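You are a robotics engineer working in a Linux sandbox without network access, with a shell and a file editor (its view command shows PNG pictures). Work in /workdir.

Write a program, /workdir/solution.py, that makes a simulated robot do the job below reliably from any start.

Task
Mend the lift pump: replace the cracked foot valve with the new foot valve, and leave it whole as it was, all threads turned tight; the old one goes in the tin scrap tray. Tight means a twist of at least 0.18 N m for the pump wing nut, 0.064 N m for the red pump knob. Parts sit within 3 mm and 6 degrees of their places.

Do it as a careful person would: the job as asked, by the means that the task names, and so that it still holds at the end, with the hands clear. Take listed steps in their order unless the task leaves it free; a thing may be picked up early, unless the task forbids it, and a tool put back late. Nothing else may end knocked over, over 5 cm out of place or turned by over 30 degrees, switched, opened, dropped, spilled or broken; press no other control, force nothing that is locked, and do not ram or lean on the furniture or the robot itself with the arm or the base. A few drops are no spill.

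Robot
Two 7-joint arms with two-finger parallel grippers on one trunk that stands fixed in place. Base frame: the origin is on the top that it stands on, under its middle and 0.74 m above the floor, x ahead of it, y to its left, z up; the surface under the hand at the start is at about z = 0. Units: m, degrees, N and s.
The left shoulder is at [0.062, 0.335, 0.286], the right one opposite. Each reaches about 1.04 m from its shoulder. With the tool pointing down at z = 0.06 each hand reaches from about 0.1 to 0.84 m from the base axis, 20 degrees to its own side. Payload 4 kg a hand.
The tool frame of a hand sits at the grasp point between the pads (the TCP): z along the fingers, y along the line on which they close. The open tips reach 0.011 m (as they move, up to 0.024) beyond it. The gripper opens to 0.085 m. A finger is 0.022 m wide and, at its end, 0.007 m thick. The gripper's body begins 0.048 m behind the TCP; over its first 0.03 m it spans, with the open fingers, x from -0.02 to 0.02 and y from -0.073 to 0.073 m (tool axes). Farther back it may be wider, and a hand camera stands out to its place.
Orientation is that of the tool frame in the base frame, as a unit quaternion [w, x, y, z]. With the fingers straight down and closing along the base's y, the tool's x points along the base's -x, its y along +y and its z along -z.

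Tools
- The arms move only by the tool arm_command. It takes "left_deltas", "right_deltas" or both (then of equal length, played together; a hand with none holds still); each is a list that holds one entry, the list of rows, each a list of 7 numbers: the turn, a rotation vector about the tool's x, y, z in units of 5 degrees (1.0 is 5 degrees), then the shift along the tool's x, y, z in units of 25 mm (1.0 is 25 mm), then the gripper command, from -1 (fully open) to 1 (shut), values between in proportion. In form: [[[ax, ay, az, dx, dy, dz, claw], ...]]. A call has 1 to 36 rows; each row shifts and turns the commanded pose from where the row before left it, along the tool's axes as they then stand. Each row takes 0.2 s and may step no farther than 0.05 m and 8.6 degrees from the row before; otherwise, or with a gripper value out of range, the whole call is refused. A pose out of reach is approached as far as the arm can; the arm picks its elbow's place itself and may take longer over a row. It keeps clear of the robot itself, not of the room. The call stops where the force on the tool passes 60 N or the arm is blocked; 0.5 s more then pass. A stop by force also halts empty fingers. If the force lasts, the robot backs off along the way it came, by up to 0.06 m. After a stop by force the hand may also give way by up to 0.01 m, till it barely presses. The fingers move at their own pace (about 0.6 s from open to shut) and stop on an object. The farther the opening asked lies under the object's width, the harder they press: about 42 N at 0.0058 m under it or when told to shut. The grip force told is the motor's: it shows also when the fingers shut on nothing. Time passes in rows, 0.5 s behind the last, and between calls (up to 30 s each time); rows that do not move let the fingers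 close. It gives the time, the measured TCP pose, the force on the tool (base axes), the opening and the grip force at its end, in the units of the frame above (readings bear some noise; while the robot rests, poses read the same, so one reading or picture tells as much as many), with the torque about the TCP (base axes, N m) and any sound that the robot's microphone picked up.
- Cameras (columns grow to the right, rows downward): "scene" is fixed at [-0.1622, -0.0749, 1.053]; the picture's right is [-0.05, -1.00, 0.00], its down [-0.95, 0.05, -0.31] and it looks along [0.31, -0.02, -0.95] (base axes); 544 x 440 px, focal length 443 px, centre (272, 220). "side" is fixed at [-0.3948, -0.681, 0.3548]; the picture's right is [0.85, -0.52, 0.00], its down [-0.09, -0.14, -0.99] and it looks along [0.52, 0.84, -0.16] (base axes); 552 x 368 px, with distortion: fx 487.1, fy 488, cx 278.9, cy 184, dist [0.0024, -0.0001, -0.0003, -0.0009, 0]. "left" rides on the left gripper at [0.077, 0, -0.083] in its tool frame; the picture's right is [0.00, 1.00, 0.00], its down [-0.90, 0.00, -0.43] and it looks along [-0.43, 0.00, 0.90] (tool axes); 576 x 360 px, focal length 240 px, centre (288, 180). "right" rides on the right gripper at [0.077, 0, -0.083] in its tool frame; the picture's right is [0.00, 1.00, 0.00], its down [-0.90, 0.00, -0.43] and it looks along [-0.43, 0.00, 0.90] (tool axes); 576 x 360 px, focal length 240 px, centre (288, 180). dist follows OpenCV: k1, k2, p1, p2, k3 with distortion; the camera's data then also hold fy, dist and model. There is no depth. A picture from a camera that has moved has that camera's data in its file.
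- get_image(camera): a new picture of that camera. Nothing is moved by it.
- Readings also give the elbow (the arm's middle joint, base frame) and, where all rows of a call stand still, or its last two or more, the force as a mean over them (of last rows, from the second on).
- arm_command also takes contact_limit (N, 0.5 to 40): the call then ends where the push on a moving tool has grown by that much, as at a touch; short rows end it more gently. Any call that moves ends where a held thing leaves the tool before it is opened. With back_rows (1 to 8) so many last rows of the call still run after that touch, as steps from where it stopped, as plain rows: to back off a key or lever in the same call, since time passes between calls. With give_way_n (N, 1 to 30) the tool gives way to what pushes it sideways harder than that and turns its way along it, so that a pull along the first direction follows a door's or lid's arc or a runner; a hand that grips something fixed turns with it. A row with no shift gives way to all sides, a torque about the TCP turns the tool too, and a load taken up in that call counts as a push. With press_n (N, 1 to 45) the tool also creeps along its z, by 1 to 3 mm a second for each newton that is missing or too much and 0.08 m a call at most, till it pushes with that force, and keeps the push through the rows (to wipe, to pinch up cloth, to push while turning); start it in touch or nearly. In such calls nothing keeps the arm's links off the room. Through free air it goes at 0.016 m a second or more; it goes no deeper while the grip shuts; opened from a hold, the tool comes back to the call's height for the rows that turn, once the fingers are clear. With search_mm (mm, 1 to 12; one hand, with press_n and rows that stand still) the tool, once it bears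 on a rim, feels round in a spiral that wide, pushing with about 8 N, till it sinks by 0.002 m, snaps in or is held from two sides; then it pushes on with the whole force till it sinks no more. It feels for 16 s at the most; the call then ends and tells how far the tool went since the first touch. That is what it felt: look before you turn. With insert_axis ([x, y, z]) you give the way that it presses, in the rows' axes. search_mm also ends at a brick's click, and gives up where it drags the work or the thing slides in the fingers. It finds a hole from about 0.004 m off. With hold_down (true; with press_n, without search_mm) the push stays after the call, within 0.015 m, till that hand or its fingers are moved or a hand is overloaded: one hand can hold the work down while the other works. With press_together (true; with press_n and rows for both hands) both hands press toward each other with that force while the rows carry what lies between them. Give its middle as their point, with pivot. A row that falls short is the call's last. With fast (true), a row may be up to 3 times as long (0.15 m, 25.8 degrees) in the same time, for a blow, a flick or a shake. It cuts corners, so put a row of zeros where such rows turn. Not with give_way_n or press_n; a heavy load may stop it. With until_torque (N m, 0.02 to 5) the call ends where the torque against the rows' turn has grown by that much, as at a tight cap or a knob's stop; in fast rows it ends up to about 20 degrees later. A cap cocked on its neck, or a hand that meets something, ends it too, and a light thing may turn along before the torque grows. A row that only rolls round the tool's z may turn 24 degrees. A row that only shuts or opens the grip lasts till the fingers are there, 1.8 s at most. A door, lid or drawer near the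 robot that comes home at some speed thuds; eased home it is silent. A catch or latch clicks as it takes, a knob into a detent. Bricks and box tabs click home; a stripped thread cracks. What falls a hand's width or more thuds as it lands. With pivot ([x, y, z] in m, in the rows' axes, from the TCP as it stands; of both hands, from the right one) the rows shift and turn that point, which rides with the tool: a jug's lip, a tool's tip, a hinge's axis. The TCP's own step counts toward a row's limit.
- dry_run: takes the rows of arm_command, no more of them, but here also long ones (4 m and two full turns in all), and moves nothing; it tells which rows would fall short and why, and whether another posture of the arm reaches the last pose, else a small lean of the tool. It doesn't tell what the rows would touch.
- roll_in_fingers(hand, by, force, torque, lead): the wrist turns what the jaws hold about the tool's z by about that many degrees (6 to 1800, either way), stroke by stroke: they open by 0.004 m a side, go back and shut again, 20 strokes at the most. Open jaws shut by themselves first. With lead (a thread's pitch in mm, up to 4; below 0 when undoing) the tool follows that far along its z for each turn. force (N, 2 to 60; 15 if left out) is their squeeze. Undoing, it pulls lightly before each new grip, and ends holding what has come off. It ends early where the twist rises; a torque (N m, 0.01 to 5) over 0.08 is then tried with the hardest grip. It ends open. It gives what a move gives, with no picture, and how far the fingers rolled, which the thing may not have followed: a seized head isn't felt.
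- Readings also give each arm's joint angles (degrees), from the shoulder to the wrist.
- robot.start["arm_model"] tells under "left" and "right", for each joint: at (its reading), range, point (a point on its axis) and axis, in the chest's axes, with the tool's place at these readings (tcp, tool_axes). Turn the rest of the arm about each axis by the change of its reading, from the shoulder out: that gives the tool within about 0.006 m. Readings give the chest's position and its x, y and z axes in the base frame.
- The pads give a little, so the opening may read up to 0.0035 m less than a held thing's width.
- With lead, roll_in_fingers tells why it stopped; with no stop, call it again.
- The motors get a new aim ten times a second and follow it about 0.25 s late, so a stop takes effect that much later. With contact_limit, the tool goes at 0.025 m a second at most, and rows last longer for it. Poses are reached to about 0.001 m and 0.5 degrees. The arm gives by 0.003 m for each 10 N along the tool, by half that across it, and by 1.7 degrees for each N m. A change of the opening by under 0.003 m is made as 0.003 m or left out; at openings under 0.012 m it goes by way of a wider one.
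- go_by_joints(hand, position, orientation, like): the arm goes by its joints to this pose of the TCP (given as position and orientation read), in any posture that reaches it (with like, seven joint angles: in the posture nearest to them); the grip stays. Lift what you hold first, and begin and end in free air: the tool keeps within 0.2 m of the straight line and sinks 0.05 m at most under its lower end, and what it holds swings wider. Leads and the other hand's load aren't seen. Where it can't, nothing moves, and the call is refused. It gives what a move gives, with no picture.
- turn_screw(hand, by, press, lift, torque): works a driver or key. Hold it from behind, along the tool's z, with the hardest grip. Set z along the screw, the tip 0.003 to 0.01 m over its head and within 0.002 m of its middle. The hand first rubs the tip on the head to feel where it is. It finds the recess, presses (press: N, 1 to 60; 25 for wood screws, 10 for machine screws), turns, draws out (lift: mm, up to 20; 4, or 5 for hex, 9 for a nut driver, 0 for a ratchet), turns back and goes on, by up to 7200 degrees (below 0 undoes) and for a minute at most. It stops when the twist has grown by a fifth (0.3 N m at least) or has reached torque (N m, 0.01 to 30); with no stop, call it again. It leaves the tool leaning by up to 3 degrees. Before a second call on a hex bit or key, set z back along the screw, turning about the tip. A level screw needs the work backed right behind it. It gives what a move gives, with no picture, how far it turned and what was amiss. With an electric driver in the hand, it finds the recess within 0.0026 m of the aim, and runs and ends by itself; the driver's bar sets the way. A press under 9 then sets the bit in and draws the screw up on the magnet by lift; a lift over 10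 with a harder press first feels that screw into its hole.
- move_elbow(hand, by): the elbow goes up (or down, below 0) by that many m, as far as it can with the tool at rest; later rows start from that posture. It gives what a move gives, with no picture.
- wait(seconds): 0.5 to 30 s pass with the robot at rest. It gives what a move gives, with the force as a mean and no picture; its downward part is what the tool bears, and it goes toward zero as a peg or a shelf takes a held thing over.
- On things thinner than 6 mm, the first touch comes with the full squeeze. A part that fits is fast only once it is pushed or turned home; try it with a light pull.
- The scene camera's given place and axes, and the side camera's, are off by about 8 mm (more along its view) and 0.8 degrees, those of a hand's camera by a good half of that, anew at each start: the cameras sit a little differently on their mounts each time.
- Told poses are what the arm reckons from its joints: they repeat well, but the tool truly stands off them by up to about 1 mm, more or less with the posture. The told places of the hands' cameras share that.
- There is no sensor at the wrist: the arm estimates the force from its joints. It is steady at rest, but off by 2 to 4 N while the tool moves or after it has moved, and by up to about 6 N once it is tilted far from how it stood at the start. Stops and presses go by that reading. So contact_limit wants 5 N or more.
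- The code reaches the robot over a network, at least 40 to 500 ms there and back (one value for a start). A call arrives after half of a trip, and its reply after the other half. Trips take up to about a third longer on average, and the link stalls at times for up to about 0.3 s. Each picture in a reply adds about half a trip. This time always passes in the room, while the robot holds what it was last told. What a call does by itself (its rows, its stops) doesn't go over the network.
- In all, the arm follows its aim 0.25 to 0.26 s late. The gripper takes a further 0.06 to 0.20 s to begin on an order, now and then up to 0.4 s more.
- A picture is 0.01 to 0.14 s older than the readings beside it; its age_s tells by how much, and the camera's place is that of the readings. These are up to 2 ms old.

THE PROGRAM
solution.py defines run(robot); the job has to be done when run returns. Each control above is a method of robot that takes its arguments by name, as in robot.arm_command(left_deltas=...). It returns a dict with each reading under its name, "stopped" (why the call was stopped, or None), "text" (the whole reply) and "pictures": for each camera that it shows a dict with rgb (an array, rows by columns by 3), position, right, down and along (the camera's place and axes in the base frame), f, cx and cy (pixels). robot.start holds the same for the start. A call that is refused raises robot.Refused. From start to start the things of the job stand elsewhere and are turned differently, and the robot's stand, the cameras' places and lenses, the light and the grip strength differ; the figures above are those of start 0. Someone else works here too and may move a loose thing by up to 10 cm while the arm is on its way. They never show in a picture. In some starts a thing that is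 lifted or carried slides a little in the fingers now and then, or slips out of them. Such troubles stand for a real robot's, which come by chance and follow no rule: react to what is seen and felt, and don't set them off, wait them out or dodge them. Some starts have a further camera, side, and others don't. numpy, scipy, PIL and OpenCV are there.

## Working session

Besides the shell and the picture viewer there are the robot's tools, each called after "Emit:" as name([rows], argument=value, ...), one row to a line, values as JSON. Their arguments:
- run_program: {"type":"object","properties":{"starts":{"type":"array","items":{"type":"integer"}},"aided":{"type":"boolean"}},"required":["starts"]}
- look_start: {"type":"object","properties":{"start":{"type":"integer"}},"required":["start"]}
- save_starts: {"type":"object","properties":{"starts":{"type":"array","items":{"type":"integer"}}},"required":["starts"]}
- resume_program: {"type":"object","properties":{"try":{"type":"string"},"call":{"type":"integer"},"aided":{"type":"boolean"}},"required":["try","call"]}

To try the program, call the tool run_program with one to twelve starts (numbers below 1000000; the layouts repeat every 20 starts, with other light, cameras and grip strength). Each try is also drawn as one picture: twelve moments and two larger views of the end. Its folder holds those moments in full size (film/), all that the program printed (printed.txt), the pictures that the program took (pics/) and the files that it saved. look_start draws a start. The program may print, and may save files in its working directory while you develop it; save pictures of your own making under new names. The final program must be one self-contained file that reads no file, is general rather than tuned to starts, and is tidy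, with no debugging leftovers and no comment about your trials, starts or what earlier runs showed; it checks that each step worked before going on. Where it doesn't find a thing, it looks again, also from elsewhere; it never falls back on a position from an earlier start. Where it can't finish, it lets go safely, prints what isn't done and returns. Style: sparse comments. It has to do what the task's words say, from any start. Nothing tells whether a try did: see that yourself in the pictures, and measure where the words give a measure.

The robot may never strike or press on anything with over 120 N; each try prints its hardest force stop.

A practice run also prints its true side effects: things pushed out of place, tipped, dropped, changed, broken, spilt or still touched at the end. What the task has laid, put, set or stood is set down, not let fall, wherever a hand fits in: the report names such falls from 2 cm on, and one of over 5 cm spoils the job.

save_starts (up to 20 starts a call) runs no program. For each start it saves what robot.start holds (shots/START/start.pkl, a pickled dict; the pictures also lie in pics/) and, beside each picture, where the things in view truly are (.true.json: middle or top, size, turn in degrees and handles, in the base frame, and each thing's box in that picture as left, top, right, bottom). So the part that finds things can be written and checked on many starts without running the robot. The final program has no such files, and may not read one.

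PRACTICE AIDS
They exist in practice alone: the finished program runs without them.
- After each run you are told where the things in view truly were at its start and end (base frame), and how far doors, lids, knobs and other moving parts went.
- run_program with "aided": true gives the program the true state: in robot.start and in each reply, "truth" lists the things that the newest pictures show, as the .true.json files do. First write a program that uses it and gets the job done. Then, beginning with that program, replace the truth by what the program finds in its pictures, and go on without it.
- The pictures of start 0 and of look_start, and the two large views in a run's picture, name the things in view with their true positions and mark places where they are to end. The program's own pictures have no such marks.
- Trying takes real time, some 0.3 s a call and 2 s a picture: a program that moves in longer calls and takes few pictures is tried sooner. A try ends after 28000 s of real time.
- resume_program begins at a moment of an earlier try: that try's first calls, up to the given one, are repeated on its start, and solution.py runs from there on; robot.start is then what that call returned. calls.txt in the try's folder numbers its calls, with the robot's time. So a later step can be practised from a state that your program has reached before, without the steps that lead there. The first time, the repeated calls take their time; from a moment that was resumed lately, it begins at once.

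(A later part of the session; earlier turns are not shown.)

```bash
cd /workdir; cat src/e_job.py | head -420
```

```text
CLEAR, SURE, LIKELY, TRAY_SCORE = 0.7, 0.5, 0.28, 0.17
LOOKOUT = 0.32
# N on a wing, 11 to 19 mm from the stud, and on its very tip if the finger slides off: 0.28 N m or more.
PUSH, TIP_PUSH = 26, 20


class Handler:
    """Finds, picks up, carries and sets down the loose parts."""

    def __init__(self, robot, stand, things):
        self.robot, self.stand, self.room = robot, stand, Room(stand, things)
        self.arms = [Arm(robot, 'right'), Arm(robot, 'left')]
        self.eyes, self.worker, self.active = Eyes(robot, self.room, self.arms), None, None

    def travel(self, arm, p, R, width=None):
        width = arm.width if width is None else width
        why = arm.follow(self.room.route(arm, p, R, width), rehearse=True)
        if why == SHORT:
            high = 0.36 + (arm.load.tips if arm.load else 0)
            arm.go(arm.within_reach(at(arm.aim, high), arm.aim_R))
            arm.swing(arm.within_reach(at(p, high), R), R)
            why = arm.follow(self.room.route(arm, p, R, width), rehearse=True)
        if why:
            raise Retry('the way was blocked: ' + why)
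        arm.settle()

    def withdraw(self, arm):
        if not arm.folded:
            self.travel(arm, *arm.ready)

    def use(self, arm):
        """Clears the table of the other arm, and has this one's camera calibrated."""
        other = self.arms[arm is self.arms[0]]
        if not other.folded:
            self.withdraw(other)
            other.fold()
        if arm.folded:
            arm.unfold()
        self.active = arm
        if self.stand.seen and not arm.calibrated:
            self.eyes.fit(self.stand, self.circle(arm, self.stand), LEVEL / 5, calibrate=True)
            arm.calibrated = True
        return arm

    def views_from(self, arm, places, rolls):
        """Views from these places, or from as far above them as is safe; those that the arm can't get to are left out."""
        for p, roll in zip(places, rolls):
            R, blocks = upright(bearing(p - arm.shoulder) + 180 + roll), self.room.blocks()
            p = arm.within_reach(p, R)
            p = p + UP * blocks.rise(p, R, [OPEN])
            if blocks.clearance(p, R, OPEN) > 0.01 and not arm.follow(self.room.route(arm, p, R, OPEN), rehearse=True):
                arm.settle()
                yield self.eyes.look(arm)

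    @staticmethod
    def rolls(arm, roll):
        return (roll, 0, -roll) if arm.sign * arm.joints[6] > 0 else (-roll, 0, roll)

    def circle(self, arm, pump):
        """Three views of the pump from different sides, places and heights."""
        top = max([(pump.points[:, 2]).max()] + [points[:, 2].max() for thing in self.room.known() for points in thing.bulk() if apart(thing.p, pump.p) < 0.1])
        places = [at(pump.p + pump.R[:, 0] * along, top + above) for along, above in ((0.05, 0.09), (0, 0.05), (-0.05, 0.09))]
        views = list(self.views_from(arm, places, self.rolls(arm, 100)))
        if len(views) < 3:
            views += self.views_from(arm, places[::-1], self.rolls(arm, 60))
        if len(views) < 2:
            raise Retry('the hand does not get over the pump')
        return views

    def nearest_arm(self, p):
        return min(self.arms, key=lambda arm: max(abs(apart(p, arm.shoulder) - 0.46), 0.17) + 0.01 * (arm is not self.active))

    def lookouts(self, near):
        """Views to search in: from above that place, from the scene camera, and from places all round."""
        centre = self.stand.p if self.stand.seen else np.array([0.3, 0, 0])
        ring = sorted([centre + 0.25 * heading(a) for a in range(0, 360, 60)], key=lambda p: apart(p, near))
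        for place in [near] + [p for p in ring if p[0] > 0.05 and self.room.holds(p, 0.1)]:
            arm = self.use(self.nearest_arm(place))
            yield from self.views_from(arm, [at(place, LOOKOUT)] * 3, self.rolls(arm, 120) if place is near else (90, -90))
            if place is near:
                self.withdraw(arm)
                yield self.eyes.look()

    def hunt(self, part):
        """Looks for a part that is not where it was, and makes out how it stands or lies."""
        part.seen, decoys = False, []
        for view in self.lookouts(part.p):
            score, guess = self.eyes.search(part, [view], lambda spot: all(apart(spot, p) > 0.025 for p in decoys))
            score, guess = max((score, guess), self.eyes.best([part.at_home(self.stand)], [view]), key=lambda found: found[0])
            if score > LIKELY:
                if self.study(part, guess):
                    return
                decoys.append(guess.p + guess.R @ centre_of(guess.shapes[0][0]))
        raise Failed('the %s is nowhere to be seen' % part.name)

    def study(self, part, guess):
        middle, size = guess.p + guess.R @ centre_of(guess.points), np.linalg.norm(np.ptp(guess.points, axis=0))
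        arm = self.use(self.nearest_arm(middle))
        views = list(self.views_from(arm, [middle + UP * (0.07 + 0.6 * size)] * 3, self.rolls(arm, 110)))
        if len(views) < 2:
            views += self.views_from(arm, [middle + (0.07, 0, 0.1 + 0.6 * size)] * 3, self.rolls(arm, 70))
        if len(views) < 2:
            return False
        near = [self.eyes.search(part, views[k:] + views[:k], lambda spot: apart(spot, middle) < 0.04 + size / 2 + middle[2])[1] for k in (0, 1)]
        score, found = self.eyes.best([self.eyes.fit(g, views) for g in (guess, *near) if g], views)
        askew_score, askew = self.eyes.best([self.eyes.fit(found, views, FREE)], views)
        if askew_score > score + (0.06 if found.stands else 0):
            score, found = askew_score, askew
        if score > (LIKELY if apart(found.p, part.p) < 0.004 else SURE):
            part.pose, part.shapes, part.seen = found.pose, found.shapes, True
        return part.seen

    def examine(self, arm, part):
        """Checks from close above that the part is about where it is thought to be, and corrects its pose."""
        views = [self.eyes.look(arm)]
        guesses = [part.posed(part.p, spun(yaw) @ part.R) for yaw in ((0, 30, 60, 90, -30, -60) if isinstance(part, Nut) and part.stands else (0,))]
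        moves = LEVEL * (1, 1, 1, 1, 1, not (isinstance(part, Valve) and part.stands))
        score, found = self.eyes.best([self.eyes.fit(guess, views, moves) for guess in guesses[:1]], views)
        if score < CLEAR and len(guesses) > 1:
            score, found = self.eyes.best([self.eyes.fit(guess, views, moves) for guess in guesses], views)
        part.seen = score > (LIKELY if apart(found.p, part.p) < 0.004 else CLEAR)
        if part.seen:
            part.pose = found.pose
        return part.seen

    def best(self, arms, poses, width, without=(), liked=None):
        """The most comfortable of these tool poses, with the arm for it."""
        blocks, ranked = self.room.blocks(without), []
        for arm in arms:
            for p, R, cost in poses:
                if arm.reaches(p, R) and arm.reaches(p + UP * 0.05, R):
                    free, roll = blocks.clearance(p, R, width), arm.roll(p, R)
                    if free > -0.005:
                        cost += (tilt(R @ DOWN) / 4 + 100 * max(0.035 - free, 0) + 3000 * max(0.003 - free, 0) + max(abs(roll) - 90, 0) / 20
                                 + abs(roll - arm.joints[6]) / 300 + 5 * (arm is not (liked or self.worker)))
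                        ranked.append((cost, len(ranked), arm, p, R))
        if not ranked:
            raise Failed('no hand gets there')
        return min(ranked)[2:]

    def take(self, part, liked=None):
        """Finds the part, grips it and lifts it clear; returns the arm that holds it."""
        for _ in range(5):
            if not part.seen:
                self.hunt(part)
            around = [thing for thing in self.room.things if thing is part or apart(thing.p, part.p) < 0.01 and isinstance(thing, Part)]
            arm, p, R = self.best(self.arms, part.grasps(), part.opening, around, liked)
            self.travel(self.use(arm), p + UP * part.hover, R, part.opening)
            before, before_R = part.pose
            if self.examine(arm, part):
                spin = part.R @ before_R.T
                if apart(part.p, before) < 0.006 and np.linalg.norm(turn_of(spin)) < 8:
                    self.grip(arm, part, part.p + spin @ (p - before), spin @ R)
                    self.lift(arm)
                    return arm
        raise Retry('the %s is never where it seemed' % part.name)

    def grip(self, arm, part, p, R):
        arm.go(p + UP * part.hover, R, part.opening)
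        touched = arm.go(p, contact_limit=8) and arm.p[2] > p[2] + 0.003
        if not touched:
            arm.go(width=0)
        if touched or (abs(arm.gap - part.width) > 0.004 if part.stands else arm.gap < 0.008):
            part.seen = False
            raise Retry('the fingers missed the ' + part.name)
        part.held, arm.load = (R.T @ (part.p - at(p, arm.p[2])), R.T @ part.R), part

    def lift(self, arm):
        if isinstance(arm.load, Plunger) and arm.load.stands:
            arm.load.slide(Plunger.HANGING)
        why = arm.go(arm.aim + UP * max(self.room.blocks().rise(arm.aim, arm.aim_R, [arm.gap], arm.load), 0.025), step=0.02)
        if why:
            raise Retry('the %s did not come up: %s' % (arm.load.name, why))
        arm.settle()

    def check_grip(self, arm):
        """Corrects how the part sits in the fingers. Its depth along the line of sight can't be told, and is kept."""
        part, view = arm.load, self.eyes.look(arm)
        pads = arm.p + arm.R[:, 2] * (TIP - 0.007)
        across = np.cross(arm.R[:, 1], pads - view.frame()[0])
        moves = np.array([[*across * 0.002 / np.linalg.norm(across), 0, 0, 0], [0, 0, 0, *arm.R[:, 1] * part.play[0]], [0, 0, 0, *part.R[:, 2] * part.play[1]]])
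        score, found = self.eyes.best([self.eyes.fit(part, [view], moves, pads)], [view])
        if score > SURE:
            part.pose, part.held = found.pose, (arm.R.T @ (found.p - arm.p), arm.R.T @ found.R)
        return view

    def carry(self, arm, poses, above, without=()):
        """Carries the held part to above the handiest of these poses (each with a cost), and returns that pose."""
        part = arm.load
        _, p, R = self.best([arm], [(*part.tool_for(p, R), cost) for p, R, cost in poses], part.opening, without)
        self.travel(arm, p + UP * above, R)
        return part.pose_in(p, R)

    def lower(self, arm, p, R, start, limit=6):
        """Brings the held part down to this pose until it touches; returns how far it stays above it."""
        tool, tool_R = arm.load.tool_for(p, R)
        arm.go(tool + UP * start, tool_R, step=0.02)
        arm.go(tool - UP * 0.005, contact_limit=limit)
        return arm.p[2] - tool[2]

    def release(self, arm, floor):
        """Lets go of a part that bears on that height, and rises clear of it."""
        part, arm.load = arm.load, None
        part.pose, part.held, part.seen = (at(part.p, floor), spun(part.yaw)), None, tilt(part.R) < 15
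        arm.go(width=max(part.opening, min(arm.gap + 0.018, OPEN)))
        arm.go(arm.aim + UP * part.hover)
        arm.settle()

    def resting(self, part, spot, R):
        return spot - UP * (part.points @ R[2]).min(), R

    def park(self, arm, taker=None):
        """Stands the held part on a free piece of the table, where the other arm can take it over if need be."""
        part = arm.load
        lean = np.clip(part.lean_needed(arm.R), -35, STEEPEST)
        if lean > 35:
            return self.stand_up(arm, lean)
        taker = taker or self.worker
        spot = self.room.free_spot(part, [arm, taker])
        easy = [yaw for yaw in range(0, 360, 15) if abs(taker.roll(spot, upright(yaw))) < 125]
        ways = [part.posed(*self.resting(part, spot, upright(yaw, lean) @ part.held[1])) for yaw in range(0, 360, 15)]
        p, R = self.carry(arm, [(*way.pose, 0 if any(map(way.handy, easy)) else 5) for way in ways], 0.03)
        self.check_grip(arm)
        self.lower(arm, p, R, 0.016)
        self.release(arm, 0)
        if not (part.seen and self.examine(arm, part)):
            self.hunt(part)

    def stand_up(self, arm, lean):
        """Sets down a part that was gripped lying, with the hand turned out almost level."""
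        part = arm.load
        spot, tool_R = self.room.far_spot(arm, lean)
        p, R = self.resting(part, spot, tool_R @ part.held[1])
        tool, tool_R = part.tool_for(p, R)
        start = at(tool - WRIST * tool_R[:, 2], 0.3 + part.waist / 2), upright(yaw_lean(tool_R @ DOWN)[0])
        self.travel(arm, *start)
        arm.swing(tool + UP * 0.18, tool_R)
        try:
            if isinstance(part, Plunger):
                part.slide(Plunger.HANGING)
            arm.go(tool + UP * 0.04)
            self.check_grip(arm)
            self.lower(arm, p, R, 0.025)
            self.release(arm, 0)
        finally:
            arm.go(tool + UP * 0.18, tool_R)
            arm.swing(*start)
        self.hunt(part)

    def fetch(self, part):
        """Has the working arm hold the part straight, by way of the table if it can't at once."""
        for _ in range(6):
            arm = self.take(part)
            if arm is self.worker and part.stands and part.handy(arm.yaw) and tilt(arm.aim_R @ DOWN) < 5.5:
                return arm
            self.park(arm)
        raise Failed('the %s cannot be gripped straight' % part.name)

    def recover(self):
        """After a mishap: sets down what is held, or lets go, and lets things come to rest."""
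        arm = self.active
        if arm and arm.load:
            self.lift(arm)
            self.park(arm)
        elif arm:
            arm.go(width=min(arm.gap + 0.012, OPEN))
            arm.go(arm.aim + UP * self.room.blocks().rise(arm.aim, arm.aim_R, [arm.gap]))
            arm.note(self.robot.wait(seconds=1.5))


class Job(Handler):
    def __init__(self, robot):
        self.tray, self.leaflet, self.plunger, self.barrel = Tray(), Leaflet(), Plunger(), Barrel()
        self.nuts = [Nut('first wing nut', STUD), Nut('second wing nut', -STUD)]
        self.old, self.new = Valve('cracked valve', BLACK), Valve('new valve', BRASS)
        super().__init__(robot, Stand(), [self.tray, self.leaflet, self.plunger, self.barrel, *self.nuts, self.old, self.new])

    def home(self, part):
        return part.at_home(self.stand).p

    def first_sight(self, views, search, least):
        for view in views:
            score, found = search(view)
            if score > least:
                return found
        return None

    def survey(self):
        for arm in self.arms:
            self.withdraw(arm)
        self.stand.pose, self.stand.seen = (np.zeros(3), np.eye(3)), False
        fitted = [self.plunger, self.barrel, *self.nuts]
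        pump = Thing('pump', [shape for part in fitted for shape in part.at_home(self.stand).placed()] + self.stand.shapes)
        scene = self.eyes.look()
        rough = (self.first_sight([scene], lambda view: self.eyes.search(pump, [view]), SURE)
                 or self.first_sight(self.lookouts(np.array([0.3, 0, 0])), lambda view: self.eyes.search(pump, [view]), SURE))
        if not rough:
            raise Failed('the pump is nowhere to be seen')
        self.worker = min(self.arms, key=lambda arm: abs(apart(rough.p, arm.shoulder) - 0.45) - 0.03 * arm.sign)
        views = self.circle(self.use(self.worker), rough)
        pump = self.eyes.fit(rough, views, 3 * LEVEL, calibrate=True)
        pump = self.eyes.best([pump, pump.posed(pump.p, pump.R @ spun(180))], views)[1]
        score, pump = self.eyes.best([self.eyes.fit(pump, views, calibrate=True, stages=(120, 260))], views)
        if score < 0.65:
            raise Retry('the pump is not clearly seen')
        self.eyes.fit(pump, [scene], 0 * LEVEL, calibrate=True)
        self.stand.pose, self.stand.seen, self.worker.calibrated = pump.pose, True, True
        for part in (*fitted, self.old):
            home = part.at_home(self.stand)
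            part.pose, part.shapes, part.seen = home.pose, home.shapes, True
        self.barrel.grips = {yaw: cost + 6 * (abs(self.worker.roll(pump.p, upright(pump.yaw + yaw))) > 145) for yaw, cost in Barrel.grips.items()}
        for nut in self.nuts:
            nut.R = self.eyes.best([nut.posed(nut.p, nut.R @ spun(yaw)) for yaw in range(-90, 90, 10)], views)[1].R
        for thing in (self.leaflet, self.new):
            standing = thing.posed(*thing.pose)
            standing.rests = [(0, 0)]
            found = self.first_sight([scene, *views], lambda view: self.eyes.search(standing, [view]), LIKELY)
            thing.pose, thing.seen = (found or self.stand).pose, bool(found)
        if not self.new.seen:
            self.hunt(self.new)
        self.find_tray([scene, *views])

    def find_tray(self, views=()):
        near, self.tray.seen = self.tray.p if self.tray.seen else self.stand.p, False
        for source in (views, self.lookouts(near)):
            pose = self.first_sight(source, lambda view: self.eyes.tray(view, self.stand.p, 0.45), TRAY_SCORE)
            if pose:
                self.tray.pose, self.tray.seen = pose, True
                return
        raise Failed('the scrap tray is nowhere to be seen')

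    def facing(self, nut):
        """The handier of the two tool headings along the line of the studs."""
        return min((self.stand.yaw, self.stand.yaw + 180), key=lambda yaw: abs(self.worker.roll(self.home(nut), upright(yaw))))

    def finger(self, nut, sense):
        """Sets the shut fingertips down between the wings. Returns their stop for each further turn of the nut."""
        arm, stud, wings, undone = self.worker, self.home(nut), nut.yaw, nut.undone
        R = turn(12 * heading(bearing(stud - self.stand.p) + 90)) @ upright(self.facing(nut))

        def stop(by):
            tips = stud + 0.0235 * heading(wings + 143 * sense + by) + UP * (0.009 + PITCH * np.clip(undone + by, 0, THREAD) / 360)
            return tips - TIP * R[:, 2], R, 0.0

        p = stop(-53 * sense)[0]
        if apart(arm.aim, p) > 0.04:
            self.travel(arm, at(p, 0.245), R, 0.0)
        arm.follow([(at(p, 0.21), R, 0.0), (p + UP * 0.016, R, 0.0)])
        if arm.go(p, contact_limit=8) and arm.p[2] > p[2] + 0.003:
            arm.go(at(p, 0.21))
            self.examine(arm, nut)
            raise Retry('the fingers landed on a wing')
        return stop

    def turned_by(self, nut, by):
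        nut.undone = np.clip(nut.undone + by, 0, THREAD)
        nut.pose = self.home(nut) + UP * PITCH * nut.undone / 360, spun(nut.yaw + by)

    def pull(self, arm):
        """Whether the held nut comes up under a light pull."""
        z = arm.p[2]
        arm.go(at(arm.aim, z + 0.004))
        if arm.p[2] > z + 0.002:
            return True
        arm.go(at(arm.aim, z))
        return False

    def unscrew(self, nut):
        """Spins the nut almost off with the fingertips; the last part turn is made with its hub in the grip."""
        arm, yaw = self.use(self.worker), self.facing(nut)
        for _ in range(14):
            by = max(THREAD - 20 - nut.undone, 200)
            by -= (nut.yaw + by - yaw + 45) % 180
            stop = self.finger(nut, 1)
            why = arm.follow([stop(a) for a in np.linspace(-53, by, int(by / 22) + 4)[1:]])
            arm.go(arm.aim + UP * 0.025)
            self.turned_by(nut, by * arm.rows_done / (int(by / 22) + 3) if why else by)
            p = nut.p + UP * (nut.tips + TIP)
            arm.go(p + UP * 0.03, upright(yaw - 45), nut.opening)
            arm.settle()
            if not self.examine(arm, nut):
                nut.undone = None
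                raise Retry('the %s is not on its stud' % nut.name)
            wings = wrap(nut.yaw - yaw, 180)
            if -62 < wings < 0:
                nut.p = at((nut.p + self.home(nut)) / 2, nut.p[2])
                self.grip(arm, nut, nut.p + UP * (nut.tips + TIP), upright(yaw + wings))
                arm.go(R=upright(yaw + 42))
                if self.pull(arm):
                    nut.undone = None
                    self.lift(arm)
                    return arm
                self.release(arm, nut.p[2])
        raise Failed('the %s does not come off' % nut.name)

    def take_off(self, part):
        self.park(self.unscrew(part) if getattr(part, 'undone', None) is not None else self.take(part))

    def scrap(self):
        old, tray = self.old, self.tray
        tools = [upright(yaw, lean) for yaw in range(0, 360, 15) for lean in (0, 10, -10, 20, -20)]
        if not tray.seen:
            self.find_tray()
        carrier = self.best(self.arms, [(at(tray.p, 0.012) - TIP * R[:, 2], R, 0) for R in tools], old.opening, [tray])[0]
        arm = self.take(old, carrier)
        if arm is not carrier:
            self.park(arm, carrier)
            arm = self.take(old, carrier)
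        for _ in range(3):
            p, R = self.carry(arm, [(*self.resting(old, at(tray.p, TRAY_FLOOR), R @ old.held[1]), 0) for R in tools], 0.1, [tray])
            score, pose = self.eyes.tray(self.check_grip(arm), tray.p, 0.13)
            if score < TRAY_SCORE:
                break
            tray.pose = pose
            if apart(tray.p, p) < 0.02:
                if self.lower(arm, at(tray.p, p[2]), R, 0.04) > 0.009:
                    break
                return self.release(arm, TRAY_FLOOR)
```

```bash
cd /workdir; sed -n '420,560p' src/e_job.py; cat src/c_eyes.py
```

```text
                return self.release(arm, TRAY_FLOOR)
        tray.seen = False
        raise Retry('the cracked valve is not in the tray')

    def insert(self, arm, p, R, start, slack=0.0015):
        """Lowers the held part into its place, and feels for that if it catches on a rim."""
        if self.lower(arm, p, R, start) < slack:
            return True
        felt = arm.follow([(arm.aim, arm.aim_R, arm.width)] * 2, press_n=8, search_mm=4) or ''
        return 'it sank' in felt or arm.load.p[2] < p[2] + slack

    def seat(self, part):
        """Puts the new valve or the barrel on the pump's plate."""
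        arm, home = self.fetch(part), self.home(part)
        if part is self.new:
            turns, above = [spun(self.stand.yaw + yaw - arm.yaw + part.yaw) for yaw in range(45, 360, 90)], 0.014
        else:
            turns, above = [self.stand.R], 0.032
        p, R = self.carry(arm, [(home, R, 0) for R in turns], above + 0.012, [self.new])
        self.check_grip(arm)
        if not self.insert(arm, p, R, above) or part.p[2] > SEAT_Z + 0.007:
            raise Retry('the %s does not go home' % part.name)
        self.release(arm, SEAT_Z)
        if not self.examine(arm, part) or apart(part.p, home) > 0.003 or (part is self.barrel and abs(wrap(part.yaw - self.stand.yaw)) > 3.5):
            raise Retry('the %s is not in its place' % part.name)

    def cover_is_down(self, arm):
        p, views = at(self.stand.p, self.plunger.p[2]), [self.eyes.look(arm)]
        states = [self.plunger.posed(p, self.stand.R).slide(COVER_Z + high - p[2], slant) for high, slant in ((0, 0), (0.018, 0), (0.009, 9), (0.009, -9))]
        score, found = self.eyes.best(states, views)
        return score > SURE and found is states[0]

    def close(self):
        """Leads the piston into the barrel and the cover over the studs."""
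        plunger, home = self.plunger, self.home(self.plunger)
        arm = self.fetch(plunger)
        _, R = self.carry(arm, [(home, self.stand.R, 0), (home, self.stand.R @ spun(180), 2)], 0.088, [self.barrel, self.new])
        self.check_grip(arm)
        for nudge in (0, 0, 1.2, -1.2, 2.4, -2.4):
            if not self.insert(arm, at(home, 0.085), R @ spun(nudge), max(plunger.p[2] - 0.095, 0.03), 0.003) or plunger.p[2] > 0.115:
                break
            if plunger.p[2] > 0.088:
                self.lower(arm, at(home, 0.085), R @ spun(nudge), plunger.p[2] - 0.085, 10)
            if self.cover_is_down(arm):
                if self.lower(arm, home, plunger.R, 0.014, 10) > 0.008:
                    break
                plunger.slide(Plunger.FITTED)
                self.release(arm, PISTON_Z)
                if self.examine(arm, plunger) and apart(plunger.p, home) < 0.003 and abs(wrap(plunger.yaw - self.stand.yaw, 180)) < 3:
                    return
                break
            arm.go(arm.aim + UP * (0.116 - plunger.p[2]), step=0.02)
            self.check_grip(arm)
        raise Retry('the cover does not go home')

    def start_thread(self, nut):
        arm, yaw, p = self.fetch(nut), self.facing(nut), self.home(nut) + UP * PITCH * THREAD / 360
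        R = spun(yaw + 20 - arm.yaw + nut.yaw)
        self.travel(arm, *nut.tool_for(p + UP * 0.024, R))
        for _ in range(2):
            self.check_grip(arm)
            if self.insert(arm, p, R, 0.01, 0.001):
                tool, tool_R = nut.tool_for(nut.p - UP * 0.0005, spun(-70) @ nut.R)
                arm.go(arm.aim + tool - arm.p, tool_R)
                if not self.pull(arm):
                    nut.undone = THREAD - 70
                    self.release(arm, p[2])
                    self.examine(arm, nut)
                    return
            arm.go(arm.aim + UP * 0.02)
            arm.go(R=nut.tool_for(p, R)[1])
        raise Retry('the %s does not take the thread' % nut.name)

    def fasten(self, nut):
        """Spins the nut down with the fingertips, then pushes on its wing until that bears hard."""
        if nut.undone is None:
            self.start_thread(nut)
        arm, seat = self.use(self.worker), -nut.undone
        stop = self.finger(nut, -1)
        run = np.arange(53, seat + 100, -22.5)
        if len(run) > 1:
            arm.follow([stop(a) for a in run[1:]], contact_limit=14)
        by, push, hardest = run[arm.rows_done] if len(run) > 1 else 53, 0, 0
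        while hardest - 8 < push < PUSH and by > seat - 400:
            by -= 20 if push < 6 else 10 if push < 17 else 5
            arm.follow([stop(by)] * 2)
            push = heading(nut.yaw - 53 + by) @ arm.force
            hardest = max(hardest, push)
        arm.follow([stop(by + 25), stop(by + 45), (stop(by + 45)[0] + UP * 0.04, arm.aim_R, 0.0)])
        arm.settle()
        self.turned_by(nut, by)
        if hardest < TIP_PUSH or by > seat + 200:
            self.examine(arm, nut)
            self.take_off(nut)
            raise Retry('the %s did not come tight on the cover' % nut.name)

    def attempt(self, step, *args):
        for tried in range(8):
            try:
                if tried:
                    self.recover()
                return step(*args)
            except (Retry, self.robot.Refused) as why:
                print('Trying again:', why)
        raise Failed('it went wrong too often')

    def give_up(self):
        for step, *args in [(self.recover,)] * 2 + [(self.withdraw, arm) for arm in self.arms]:
            try:
                step(*args)
            except (Failed, self.robot.Refused) as why:
                print('While letting go:', why)

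    def run(self):
        steps = [('find the pump, the new valve and the tray', self.survey),
                 *[('take off the ' + part.name, self.take_off, part) for part in (*self.nuts, self.plunger, self.barrel)],
                 ('put the cracked valve in the tray', self.scrap),
                 *[('put in the ' + part.name, self.seat, part) for part in (self.new, self.barrel)],
                 ('put on the plunger and cover', self.close),
                 *[('tighten the ' + nut.name, self.fasten, nut) for nut in self.nuts],
                 ('take the hand away', lambda: self.withdraw(self.active))]
        for k, (_, *step) in enumerate(steps):
            try:
                self.attempt(*step)
            except Failed as why:
                print('Stopped, as %s. Not done: %s.' % (why, '; '.join(name for name, *_ in steps[k:])))
                return self.give_up()
        print('The pump is mended.')


def run(robot):
    Job(robot).run()


def ramp(x, low, high):
    return np.clip((x - low) / (high - low), 0, 1)


def fingers(gap):
    """The gripper's outline in the tool frame."""
    tip = TIP - 0.013 * (gap / OPEN) ** 2.5
    shapes = [box(0.05, 0.15, -0.075, -0.055)]
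    for s in (1, -1):
        shapes += [box(0.022, 0.008, tip - 0.038, tip, y=s * (gap / 2 + 0.004)),
                   np.vstack([box(0.016, 0.004, tip - 0.004, tip - 0.004, y=s * (gap / 2 + 0.008)), box(0.016, 0.016, tip - 0.045, tip - 0.03, y=s * (gap / 2 + 0.009))]),
                   np.vstack([box(0.039, 0.024, tip - 0.05, tip - 0.036, y=s * (gap / 2 + 0.01)), box(0.039, 0.06, -0.06, -0.06, y=s * 0.04)])]
    return shapes


class View:
    """A picture, split into how green, red, brassy and black each pixel is beside the table."""

    def __init__(self, picture, mount, cover):
        rgb = picture['rgb']
        lens = np.array([[picture['f'], 0, picture['cx']], [0, picture.get('fy', picture['f']), picture['cy']], [0, 0, 1]], float)
        if picture.get('dist') is not None:
            rgb = cv2.undistort(rgb, lens, np.array(picture['dist'], float))
        self.focal, self.middle, self.size = lens.diagonal()[:2], lens[:2, 2], np.array(rgb.shape[1::-1])
        self.told = np.array(picture['position'], float), np.array([picture[k] for k in ('right', 'down', 'along')], float).T
        self.mount, self.cover = mount, cover
        rgb = cv2.GaussianBlur(rgb.astype(np.float32), (0, 0), 0.6)
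        log, faded = np.log(rgb + 12), 1 + 0.6 * ramp(rgb[..., 1], 150, 230)
        red, yellow, self.light = (log[..., 0] - log[..., 1]) * faded, (log[..., 1] - log[..., 2]) * faded, log[..., 1]
        table = (rgb[..., 1] > 70) & (rgb.max(2) < 245) & (np.abs(red - 0.07) < 0.17) & (np.abs(yellow - 0.24) < 0.24)
        if table.any():
            red, yellow, self.light = (c - np.median(c[table]) for c in (red, yellow, self.light))
        strong, brassy = np.hypot(red, yellow), ramp(np.degrees(np.arctan2(yellow, red)), 28, 42)
        green = ramp(-red, 0.16, 0.36)
        self.colours = np.dstack([green, ramp(red, 0.12, 0.4) * (1 - brassy), ramp(strong, 0.1, 0.4) * ramp(yellow, 0.08, 0.25) * brassy * (1 - green),
                                  ramp(np.clip(-1.5 * yellow, 0, 0.3) - self.light, 0.8, 1.15) * (1 - ramp(strong, 0.35, 0.5))]).astype(np.float32)
        self.glare = (cv2.dilate(ramp(rgb[..., 1], 220, 240), np.ones((3, 3))) * (1 - self.colours[..., BRASS])).astype(np.float32)

    def frame(self, mount=None):
        mount = self.mount if mount is None else mount
        eye, axes = self.told
        return eye + axes @ mount[:3], axes @ turn(mount[3:])

    def project(self, points, frame=None):
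        eye, axes = frame or self.frame()
        q = (points - eye) @ axes
        return self.middle + self.focal * q[..., :2] / np.maximum(q[..., 2:], 0.005)

    def ground(self, pixel, z):
        eye, axes = self.frame()
        ray = axes @ np.append((pixel - self.middle) / self.focal, 1)
        return eye + ray * (z - eye[2]) / min(ray[2], -0.05)


class Window:
    """A piece of a view in which shapes are drawn and compared with the picture."""
    FINE = 3
    INK = [tuple(255 * row) for row in np.eye(5)[:, :4]]

    def __init__(self, view, points, margin, pixels, others, hidden):
        px = view.project(points)
        margin = 4 + margin * np.ptp(px, axis=0).max()
        self.view, self.low = view, np.clip(np.floor(px.min(0) - margin), 0, view.size - 4).astype(int)
        self.high = np.clip(np.ceil(px.max(0) + margin), self.low + 4, view.size).astype(int)
        span = self.high - self.low
        self.size = np.maximum(np.round(span * min(1, pixels / span.max())), 2).astype(int)
        self.scale = self.size / span
        self.seen, glare = (cv2.resize(layer[self.low[1]:self.high[1], self.low[0]:self.high[0]], tuple(self.size), interpolation=cv2.INTER_AREA)
                            for layer in (view.colours, view.glare))
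        self.others = []
        covered = self.draw([(points, GREEN) for points in view.cover + hidden])[..., GREEN]
        self.weight = np.dstack([1 - cv2.dilate(covered, np.ones((3, 3)))] * 4)
        self.weight[..., BRASS] *= 1 - glare
        self.others = [shape for shape in others if self.shows(shape[0])]

    def shows(self, points):
        px = self.view.project(points)
        return (px.max(0) > self.low).all() and (px.min(0) < self.high).all()

    def draw(self, shapes, mount=None):
        frame = self.view.frame(mount)
        canvas = np.zeros((*self.size[::-1] * self.FINE, 4), np.uint8)
        for points, colour in sorted(self.others + shapes, key=lambda shape: shape[0][:, 2].max()):
            px = (self.view.project(points, frame) - self.low) * self.scale * self.FINE - 0.5
            cv2.fillConvexPoly(canvas, cv2.convexHull(np.round(np.clip(px, -3e4, 3e4) * 8).astype(np.int32)), self.INK[colour], cv2.LINE_8, 3)
        return cv2.resize(canvas, tuple(self.size), interpolation=cv2.INTER_AREA).astype(np.float32) / 255

    @staticmethod
    def channels(shapes):
        """The shapes' own colours, and the one that they show by hiding it: brass mirrors the green, black does not."""
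        own = sorted({colour for _, colour in shapes} - {PLAIN})
        return own, [GREEN] * (BLACK in own)

    def miss(self, shapes, mount=None):
        return ((self.draw(shapes, mount) - self.seen) * self.weight)[..., sum(self.channels(shapes), [])]

    def match(self, shapes):
        """How much of the unexplained colour here the shapes explain: 1 at best, below 0 if they are not there."""
        bare, drawn, (own, hidden) = self.draw([]), self.draw(shapes), self.channels(shapes)
        before, after, change = ((((a - b) * self.weight) ** 2).sum((0, 1)) for a, b in ((bare, self.seen), (drawn, self.seen), (drawn, bare)))
        area = max(cv2.contourArea(cv2.convexHull((self.view.project(points) * self.scale).astype(np.float32))) for points, colour in shapes if colour != PLAIN)
        return float((before - after)[own + hidden].sum() / (max(before[own].sum(), change[own].sum() / 2, area / 4, 1) + change[hidden].sum()))


# Ways in which a fit may move a thing: each row is a likely shift and turn.
LEVEL = np.diag([0.01, 0.01, 0, 0, 0, 20])
FREE = np.diag([0.01, 0.01, 0.01, 15, 15, 20])
MOUNT = np.array([0.005, 0.005, 0.012, 0.6, 0.6, 0.6])


class Eyes:
    def __init__(self, robot, room, arms):
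        self.robot, self.room, self.arms = robot, room, arms
        self.mounts = {camera: np.zeros(6) for camera in ('scene', 'left', 'right')}

    def look(self, arm=None):
        camera = arm.side if arm else 'scene'
        hand = np.vstack([box(0.04, 0.12, 0, TIP), box(0.14, 0.16, -0.2, -0.05, x=0.04)])
        cover = [a.p + points @ a.R.T for a in ([arm] if arm else self.arms) for points in (fingers(a.gap) if arm else [hand])]
        return View(self.robot.get_image(camera=camera)['pictures'][camera], self.mounts[camera], cover)

    def window(self, view, thing, points, margin, pixels):
        others = [other for other in self.room.known() if not thing or other.name != thing.name]
        hidden = [points for other in others if isinstance(other, Leaflet) for points in other.bulk()]
        return Window(view, points, margin, pixels, [shape for other in others for shape in other.placed()], hidden)

    def whole(self, view, thing=None):
        eye, axes = view.frame()
        return self.window(view, thing, eye + np.array([(-2, -2, 1), (2, 2, 1)]) @ axes.T, 0, 1000)

    def match(self, thing, views):
        points = thing.p + thing.points @ thing.R.T
        return float(np.mean([self.window(view, thing, points, 0.12, 120).match(thing.placed()) for view in views]))

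    def best(self, things, views):
        """The best match among these guesses, and that guess."""
        return max([(self.match(thing, views), k, thing) for k, thing in enumerate(things)], default=(0, 0, None))[::2]

    def fit(self, thing, views, moves=LEVEL, pivot=None, calibrate=False, stages=(36, 80, 200)):
        """A copy of the thing, moved until its drawing covers what is seen. Calibrating also corrects the camera's mount."""
        moves, mount = moves[np.abs(moves).any(1)], views[0].mount
        pivot = thing.p + thing.R @ centre_of(thing.points) if pivot is None else pivot
        radius = np.linalg.norm(thing.p + thing.points @ thing.R.T - pivot, axis=1).max()
        distance, n = np.linalg.norm(pivot - views[0].told[0]), len(moves)
        sizes = np.linalg.norm(moves[:, :3], axis=1) + np.radians(np.linalg.norm(moves[:, 3:], axis=1)) * radius
        x = np.zeros(n)
        if calibrate:
            x, sizes = np.append(x, mount / MOUNT), np.concatenate([sizes, MOUNT[:3], np.radians(MOUNT[3:]) * distance])

        def moved(x):
            shift, spin = x[:n] @ moves[:, :3], turn(x[:n] @ moves[:, 3:])
            return pivot + shift + spin @ (thing.p - pivot), spin @ thing.R

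        def misses(x):
            shapes = thing.placed(moved(x))
            return np.concatenate([cv2.GaussianBlur(w.miss(shapes, x[n:] * MOUNT if calibrate else None), (0, 0), 1.2).ravel() for w in windows])

        for pixels in stages:
            p, R = moved(x)
            windows = [self.window(view, thing, p + thing.points @ R.T, 0.05 + 8 / pixels, pixels) for view in views]
            prior = windows[0].scale.min()
            steps = 0.7 * distance / (views[0].focal[0] * prior) / sizes
            for _ in range(6):
                J = np.array([(misses(x + d) - misses(x - d)) / (2 * d.sum()) for d in np.diag(steps)], float)
                dx = np.linalg.solve(J @ J.T + prior * np.eye(len(x)), -J @ misses(x) - prior * x)
                before, x = x, min([x + dx * k for k in (0, 0.5, 1, 2)], key=lambda t: (misses(t) ** 2).sum() + prior * t @ t)
                if calibrate:
                    mount[:] = x[n:] * MOUNT
                if np.abs((x - before) / steps).max() < 0.2:
                    break
        return thing.posed(*moved(x))

    def blobs(self, view, thing, allowed):
        """The middles of the patches in the thing's colour that nothing known explains."""
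        (points, colour), (eye, axes), whole = thing.shapes[0], view.frame(), self.whole(view, thing)
        spare = whole.seen[..., colour] * whole.weight[..., 0] * (1 - cv2.dilate(whole.draw([])[..., colour], np.ones((5, 5))))
        mask = cv2.morphologyEx((spare > 0.4).astype(np.uint8), cv2.MORPH_CLOSE, np.ones((3, 3)))
        _, _, stats, middles = cv2.connectedComponentsWithStats(mask)
        found = []
        for area, pixel in zip(stats[1:, cv2.CC_STAT_AREA], middles[1:] + 0.5):
            spot = view.ground(pixel, centre_of(points)[2])
            share = area / np.prod(np.sort(np.ptp(points, axis=0))[1:] * view.focal / ((spot - eye) @ axes[:, 2]))
            if 0.1 < share < 8 and self.room.holds(spot) and allowed(spot):
                found.append((abs(np.log(share)), len(found), pixel))
        return [pixel for _, _, pixel in sorted(found)[:6]]

    def search(self, thing, views, allowed=lambda spot: True):
        """The best match for the thing, standing or lying anywhere in the first view, and a copy of it in that pose."""
        view, guesses = views[0], []
        for pixel in self.blobs(view, thing, allowed):
            for way in thing.ways():
                mark = centre_of(way.shapes[0][0])
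                height, reach = (way.R @ mark)[2] - (way.points @ way.R[2]).min(), np.linalg.norm(way.points - mark, axis=1).max()
                for floor in self.room.floors(lambda z: view.ground(pixel, z + height)):
                    spot = view.ground(pixel, floor + height)
                    windows = [self.window(v, thing, spot + tube(reach, (0, 0, 0)), 0, 5 * thing.turns) for v in views]
                    turns = [spun(yaw) @ way.R for yaw in np.arange(thing.turns) * 360 / thing.turns]
                    ranked = [(sum(w.match(way.placed((spot - R @ mark, R))) for w in windows), len(guesses), k, way.posed(spot - R @ mark, R))
                              for k, R in enumerate(turns)]
                    guesses += sorted(ranked)[-2:]
        return self.best([self.fit(guess[-1], views, 2 * LEVEL, stages=(36, 80)) for guess in sorted(guesses)[-7:]], views)

    def tray(self, view, near, reach):
        """The best match for the tray's four dark walls within reach of a place, and its pose."""
        cell = 0.003
        n = int((reach + 0.08) / cell)
        grid = np.dstack([*np.mgrid[-n:n + 1, -n:n + 1] * cell, np.full((2 * n + 1,) * 2, 0.012)])
        whole = self.whole(view)
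        clear = whole.weight[..., 0] * (1 - view.colours[..., :BLACK].max(2))
        light, best = np.dstack([view.light * clear, clear]), (0, None)

        def cells(length):
            return int(round(length / cell))

        for yaw in range(0, 180, 10):
            spots = at(near, 0) + grid @ spun(yaw).T
            flat = cv2.remap(light, (view.project(spots) - 0.5).astype(np.float32), None, cv2.INTER_LINEAR)
            sides = []
            for axis, half in ((0, 0.0465), (1, 0.0415)):
                total, share = cv2.blur(flat, (cells(0.08) | 1, 1)[::1 - 2 * axis]).transpose(2, 0, 1)
                line = np.where(share > 0.4, total / np.maximum(share, 0.01), np.nan)
                near_by = [np.roll(line, cells(d), axis) for d in (-0.003, 0, 0.003)]
                wall = (np.min(near_by, 0) + np.mean(near_by, 0)) / 2
                for s in (1, -1):
                    outside, dark, inside = (np.roll(layer, s * cells(d), axis) for layer, d in ((line, half + 0.022), (wall, half), (line, half - 0.018)))
                    sides.append(np.nan_to_num(np.minimum(outside - dark, 2 * (inside - dark) + 0.15)))
            sides = np.sort(np.minimum(sides, 1), 0)
            score = (sides[0] + 2 * sides[1] + sides[2] / 2) / 3.5 * (np.hypot(grid[..., 0], grid[..., 1]) < reach) * self.room.holds(spots)
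            k = np.unravel_index(np.argmax(score), score.shape)
            if score[k] > best[0]:
                best = float(score[k]), (at(spots[k], 0), spun(yaw))
        return best
```

```bash
cd /workdir; cat src/z_dev.py build.py lg.sh sh.py dv.py hook_topple.py; ls runs
```

```text
import base64, pickle, time, traceback
SNAP = None
HOOK = None
LOG = open('log.txt', 'w')


class Spy:
    def __init__(s, robot):
        s.r, s.n, s.t, s.truth, s.shots, s.job, s.snaps, s.tag = robot, 0, 0, None, [], None, {}, ''
        s.start, s.Refused, s.last = robot.start, robot.Refused, {}

    def __getattr__(s, name):
        def f(**k):
            try:
                r = getattr(s.r, name)(**k)
            except s.Refused as e:
                s.n += 1
                log('REFUSED', name, str(e)[:300])
                raise
            s.n += 1
            s.t = r.get('time_s', s.t)
            if name == 'get_image':
                s.truth, pic = r.get('truth'), dict(r['pictures'][k['camera']])
                pic['png'] = cv2.imencode('.png', pic.pop('rgb')[..., ::-1])[1]
                arm = next((a for a in s.job.arms if a.side == k['camera']), None)
                for o in s.truth or []:
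                    if 'centre' in o and 'nut' not in o['name']:
                        old = s.last.get(o['name'])
                        if old and apart(old['centre'], o['centre']) > 0.006 and abs(old['centre'][2] - o['centre'][2]) < 0.03 and max(old['foot_top_z'][0], o['foot_top_z'][0]) < 0.002:
                            log('MOVED?', o['name'], old['centre'], old['yaw'], old['tilt'], o['centre'], o['yaw'], o['tilt'])
                        s.last[o['name']] = o
                s.shots.append(dict(n=s.n, tag=s.tag, side=k['camera'], pic=pic, truth=s.truth, state=state(s.job), t=s.t,
                                    p=arm and arm.p, R=arm and arm.R, gap=arm and arm.gap))
            elif r.get('stopped'):
                log('   stop:', r['stopped'][:150])
            if name == 'dry_run' and any('short' in key for key in r):
                log('   dry:', r['text'][:300].replace('\n', ' '))
            heard = re.search(r'(?i)(sound|heard|microphone)[^\n]*', r.get('text', '')) if name != 'get_image' else None
            if heard:
                log('   sound:', heard.group(0)[:100])
            return r
        return f


def log(*a):
    print(SPY.n, '%.0fs' % SPY.t, *a, file=LOG, flush=True)


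def state(job):
    keep = lambda o, skip: {k: v for k, v in o.__dict__.items() if k not in skip}
    return pickle.dumps(dict(things=[keep(t, ()) for t in job.room.things], arms=[dict(keep(a, ('robot', 'load')), load=a.load and a.load.name) for a in job.arms],
                             mounts=job.eyes.mounts, worker=job.worker and job.worker.side, active=job.active and job.active.side))


def restore(job, blob):
    S = pickle.loads(blob)
    for t, d in zip(job.room.things, S['things']):
        t.__dict__.update(d)
    for a, d in zip(job.arms, S['arms']):
        a.__dict__.update(d, load=next((t for t in job.room.things if t.name == d['load']), None))
    by = {a.side: a for a in job.arms}
    job.eyes.mounts.update(S['mounts'])
    job.worker, job.active = by.get(S['worker']), by.get(S['active'])


def off(thing):
    key = {'pump': 'pump cover', 'scrap tray': 'tin scrap tray', 'cracked valve': 'cracked', 'new valve': 'new foot', 'barrel': 'barrel',
           'plunger': 'pump plunger', 'leaflet': 'leaflet'}.get(thing.name, 'wing nut')
    me = '%s %s y%.0f t%.0f' % (thing.name, np.round(thing.p * 1000, 1), thing.yaw, tilt(thing.R))
    c = [o for o in SPY.truth or [] if key in o['name'] and 'centre' in o]
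    if not c:
        return me
    o = min(c, key=lambda o: np.linalg.norm(o['centre'] - thing.p))
    mid = thing.p + thing.R @ {'barrel': (0, -0.0195, 0.045), 'plunger': (0, 0, 0.067), 'wing nut': (0, 0, 0.011), 'cracked': (0, 0, 0.011), 'new foot': (0, 0, 0.011),
                               'pump plunger': (0, 0, 0.067), 'pump cover': (0, 0, 0.142), 'tin scrap tray': (0, 0, 0.012), 'leaflet': (0, 0, 0.133)}[key]
    yaw = next((q['yaw'] for q in SPY.truth if 'cover' in q['name']), o['yaw']) if thing.name == 'plunger' else o['yaw']
    return me + ' ERR %s dy%.1f (true y%.0f t%.0f)' % (np.round((mid - o['centre']) * 1000, 1), wrap(thing.yaw - yaw, 180), yaw, o['tilt'])


def traced(cls, name):
    inner = getattr(cls, name)

    def outer(self, *a, **k):
        part = next((x for x in a if isinstance(x, Thing)), None) or next((x.load for x in a if isinstance(x, Arm)), None)
        SPY.tag, t0 = name + ' ' + (part.name if part else ''), time.process_time()
        try:
            r = inner(self, *a, **k)
        except Exception as e:
            log(name, 'RAISED', type(e).__name__, e)
            raise
        arm = self.active
        log(name, '->', round(float(r), 4) if isinstance(r, (bool, float, np.bool_)) else '', off(part) if part else '',
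            '| %s g%.1f F%s' % (arm.side[0], arm.gap * 1000, np.round(arm.force).astype(int)) if arm else '', 'cpu%.1f' % (time.process_time() - t0))
        if name == 'survey':
            for t in (self.stand, self.tray, self.leaflet, self.new, *self.nuts):
                log('  ', off(t), t.seen)
            log('   mounts', {k: np.round(m * [1e3, 1e3, 1e3, 1, 1, 1], 1).tolist() for k, m in self.eyes.mounts.items()})
        if HOOK:
            HOOK(self, name, part)
        return r
    outer.__name__ = name
    setattr(cls, name, outer)


for name in ('survey', 'hunt', 'study', 'examine', 'grip', 'check_grip', 'lower', 'release', 'stand_up', 'recover', 'find_tray', 'pull', 'insert',
             'cover_is_down', 'start_thread', 'fasten', 'finger'):
    traced(Job, name)
_best, _tray, _attempt = Eyes.best, Eyes.tray, Job.attempt


def best(self, things, views):
    r = _best(self, things, views)
    if r[1]:
        log('     match %.2f of %d %s' % (r[0], len(things), r[1].name))
    return r


def tray(self, *a):
    r = _tray(self, *a)
    log('     tray %.2f' % r[0], r[1] and np.round(r[1][0] * 1000))
    return r


def attempt(self, step, *args):
    SPY.k += 1
    if SNAP and SPY.k < SNAP[0]:
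        return
    log('== step', SPY.k, step.__name__, *[a.name for a in args])
    SPY.snaps[SPY.k] = SPY.n, state(self)
    return _attempt(self, step, *args)


Eyes.best, Eyes.tray, Job.attempt = best, tray, attempt


def run(robot):
    global SPY
    SPY = Spy(robot)
    SPY.k = -1
    if SNAP:
        SPY.n, SPY.start = SNAP[1], SNAP[3]
    SPY.job = job = Job(SPY)
    if SNAP:
        restore(job, base64.b64decode(SNAP[2]))
    try:
        job.run()
    except Exception:
        log(traceback.format_exc())
        print(traceback.format_exc()[-600:])
    finally:
        pickle.dump(SPY.shots, open('shots.pkl', 'wb'))
        pickle.dump(SPY.snaps, open('snaps.pkl', 'wb'))
"""build.py [final | dev [hookfile] | resume RUN STEP [hookfile]]"""
import sys, pickle, base64
a=sys.argv[1:] or ['final']
src=''.join(open('src/%s.py'%n).read() for n in('a_base','b_parts','c_eyes','d_room','e_job'))
if a[0]!='final':
    src+=open('src/z_dev.py').read()
    rest=a[1:]
    if a[0]=='resume':
        k=int(a[2]); n,blob=pickle.load(open('runs/%s/snaps.pkl'%a[1],'rb'))[k]; rest=a[3:]
        st={s+key:v for s in('left','right') for key,v in(('_orientation',[1,0,0,0]),('_position',[0,0,0]),('_wrist_force',[0,0,0]),('_finger_gap',0),('_joint angles',[0]*7),('_elbow',[0,0,0]))}; st['stopped']=None
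        src+='\nSNAP = %r\n'%((k,n,base64.b64encode(blob),st),); print('resume at call',n)
    for f in rest: src+='\n'+open(f).read()
open('solution.py','w').write(src); compile(src,'solution.py','exec')
#!/bin/bash
# lg.sh RUN [from [to]]
awk -v a=${2:-0} -v b=${3:-99999} '($1+0>=a && $1+0<=b) || $1!~/^[0-9]+$/' runs/$1/log.txt | sed 's/ wing nut//; s/cpu0\.[0-9]//; s/  */ /g; s/stopped in //; s/the force on the tool changed by as much as was asked.*/touch/; s/; the commanded pose.*//; s/ hand)/)/; s/ -> / /' | cut -c1-${W:-170}
"""sh.py run:n[:r] ... shows the picture, the layers with the fitted part"""
from dv import *
a=[];b=[];lab=[];C={}
for x in sys.argv[1:]:
    run,n,*r=x.split(':'); run=run[:3]+'_start'+run[3:]; r=int(r[0]) if r else 50
    s=C.setdefault(run,None) or C.__setitem__(run,load(run)) or C[run]; s=s[int(n)]
    kind,_,name=s['tag'].partition(' '); job,v=job_at(s); arm=next(a for a in job.arms if a.side==s['side']); t=next((t for t in job.room.things if t.name==name),job.plunger)
    c=around(v,t,r)
    if kind=='examine': job.examine(arm,t)
    if kind=='check_grip': job.check_grip(arm)
    a.append(overlay(v,[],c,150/r,False)); b.append(overlay(v,t.placed(),c,150/r,layers=True)); lab.append('%s %.2f'%(x,job.eyes.match(t,[v])))
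sheet(a+b,len(a),labels=lab+lab)
"""helpers for dev shots"""
import numpy as np, cv2, pickle, types, sys
from PIL import Image, ImageDraw
from mont import mont
exec(''.join(open('src/%s.py'%n).read() for n in ('a_base','b_parts','c_eyes','d_room','e_job')))
class Rb:
    Refused=Exception
    start={s+k:v for s in('left','right') for k,v in(('_orientation',[1,0,0,0]),('_position',[0,0,0]),('_wrist_force',[0,0,0]),('_finger_gap',0),('_joint angles',[0]*7),('_elbow',[0,0,0]))}; start['stopped']=None
    def get_image(s,camera): return dict(pictures={camera:s.pic})
def load(run):
    S=pickle.load(open('runs/%s/shots.pkl'%run,'rb'))
    for s in S: s['pic']['rgb']=cv2.imdecode(s['pic']['png'],1)[...,::-1].copy()
    return {s['n']:s for s in S}
def job_at(sh):
    rb=Rb(); job=Job(rb); S=pickle.loads(sh['state'])
    for t,d in zip(job.room.things,S['things']):
        keep=t.shapes; t.__dict__.update(d)
        if not isinstance(t,Plunger): t.shapes=keep
    for a,d in zip(job.arms,S['arms']): a.__dict__.update(d,load=next((t for t in job.room.things if t.name==d['load']),None))
    by={a.side:a for a in job.arms}; job.eyes.mounts.update(S['mounts']); job.worker,job.active=by.get(S['worker']),by.get(S['active'])
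    rb.pic=sh['pic']; v=job.eyes.look(by.get(sh['side'])); v.rgb=sh['pic']['rgb']
    return job,v
def overlay(v,shapes,crop=None,k=2,cover=True,layers=False):
    src=v.rgb
    if layers:
        c=v.colours; src=np.clip((c[...,0:1]*(0,200,0)+c[...,1:2]*(220,0,0)+c[...,2:3]*(230,200,0)+c[...,3:4]*(120,120,255)+v.glare[...,None]*(90,90,90)),0,255).astype(np.uint8)
    im=cv2.resize(src,None,fx=k,fy=k,interpolation=cv2.INTER_CUBIC)
    for pts,c in list(shapes)+([(p,5) for p in v.cover] if cover else []):
        h=cv2.convexHull(np.round(np.clip(v.project(pts)*k-.5,-3e4,3e4)*8).astype(np.int32))
        cv2.polylines(im,[h],True,[(255,255,0),(0,255,255),(0,0,255),(255,0,255),(255,255,255),(255,0,0)][c],1,cv2.LINE_AA,3)
    if crop is not None: x,y,w,h=[int(c*k) for c in crop]; im=im[max(y,0):max(y,0)+h,max(x,0):max(x,0)+w]
    return Image.fromarray(im)
def around(v,thing,r=50):
    c=v.project(thing.p+thing.R@centre_of(thing.points)); return (c[0]-r,c[1]-r,2*r,2*r)
def sheet(ims,cols,out='v/a.png',labels=None):
    w=max(i.width for i in ims); h=max(i.height for i in ims); M=Image.new('RGB',(w*cols,h*-(-len(ims)//cols)))
    for k,i in enumerate(ims):
        M.paste(i,(k%cols*w,k//cols*h))
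        if labels: ImageDraw.Draw(M).text((k%cols*w+2,k//cols*h+2),str(labels[k]),fill=(255,255,255))
    M.save(out)

PLAN = [([0.3, 0.136, 0.004], None), ([0.182, 0.245, 0.004], 'barrel'), ([0.115, 0.208, 0.004], 'plunger'), ([0.675, 0.173, 0.004], None), ([0.222, 0.343, 0.004], 'new valve'), ([0.16, 0.197, 0.004], None), ([0.315, 0.228, 0.004], 'first wing nut'), ([0.634, 0.019, 0.004], None), ([0.271, 0.398, 0.004], None), ([0.209, 0.237, 0.004], None), ([0.563, 0.173, 0.004], None), ([0.259, 0.219, 0.004], None), ([0.164, 0.176, 0.004], None), ([0.255, 0.273, 0.004], None), ([0.17, 0.187, 0.004], None), ([0.295, 0.34, 0.004], None), ([0.325, 0.286, 0.004], None), ([0.227, 0.334, 0.004], None), ([0.252, 0.253, 0.004], None), ([0.353, 0.287, 0.004], None)]
_check = Job.check_grip
def _cg(self, arm):
    part = arm.load
    name = min(PLAN, key=lambda x: apart(x[0], self.tray.p))[1]
    if part.name == name and not getattr(self, 'done', False):
        self.done = True
        if name == 'new valve':
            spot = self.room.free_spot(part, [arm])
            self.travel(arm, *part.tool_for(spot + UP * 0.03, part.R))
        lean, up = {'barrel': (36, 0.0), 'plunger': (25, 0.0)}.get(name, (80, 0.06))
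        arm.go(arm.aim + UP * up)
        if lean > 50:
            out = heading(bearing(arm.aim - arm.shoulder))
            arm.go(R=turn(np.cross(out, UP) * 60) @ arm.aim_R)
        else:
            arm.go(R=arm.aim_R @ turn([0, lean, 0]))
        R0 = upright(arm.yaw)
        arm.load, part.held, part.seen = None, None, False
        arm.go(width=OPEN)
        arm.go(arm.aim + UP * 0.1)
        arm.go(R=R0)
        log('TOPPLED', name)
        raise Retry('test drop')
    return _check(self, arm)
Job.check_grip = _cg
002_start0
003_start0
004_start0
005_start0
006_start0
007_start0
008_start0
009_start0
010_start0
011_start0
012_start0
013_start0
013_start100
013_start20
013_start40
013_start60
013_start80
014_start0
015_start0
016_start0
017_start0
018_start1
018_start4
018_start5
018_start7
019_start0
019_start7
020_start7
021_start0
021_start15
021_start7
021_start8
022_start0
022_start15
022_start7
022_start8
023_start0
024_start0
025_start0
026_start0
026_start3
027_start0
028_start0
029_start0
030_start1
030_start10
030_start2
030_start23
030_start4
030_start6
```

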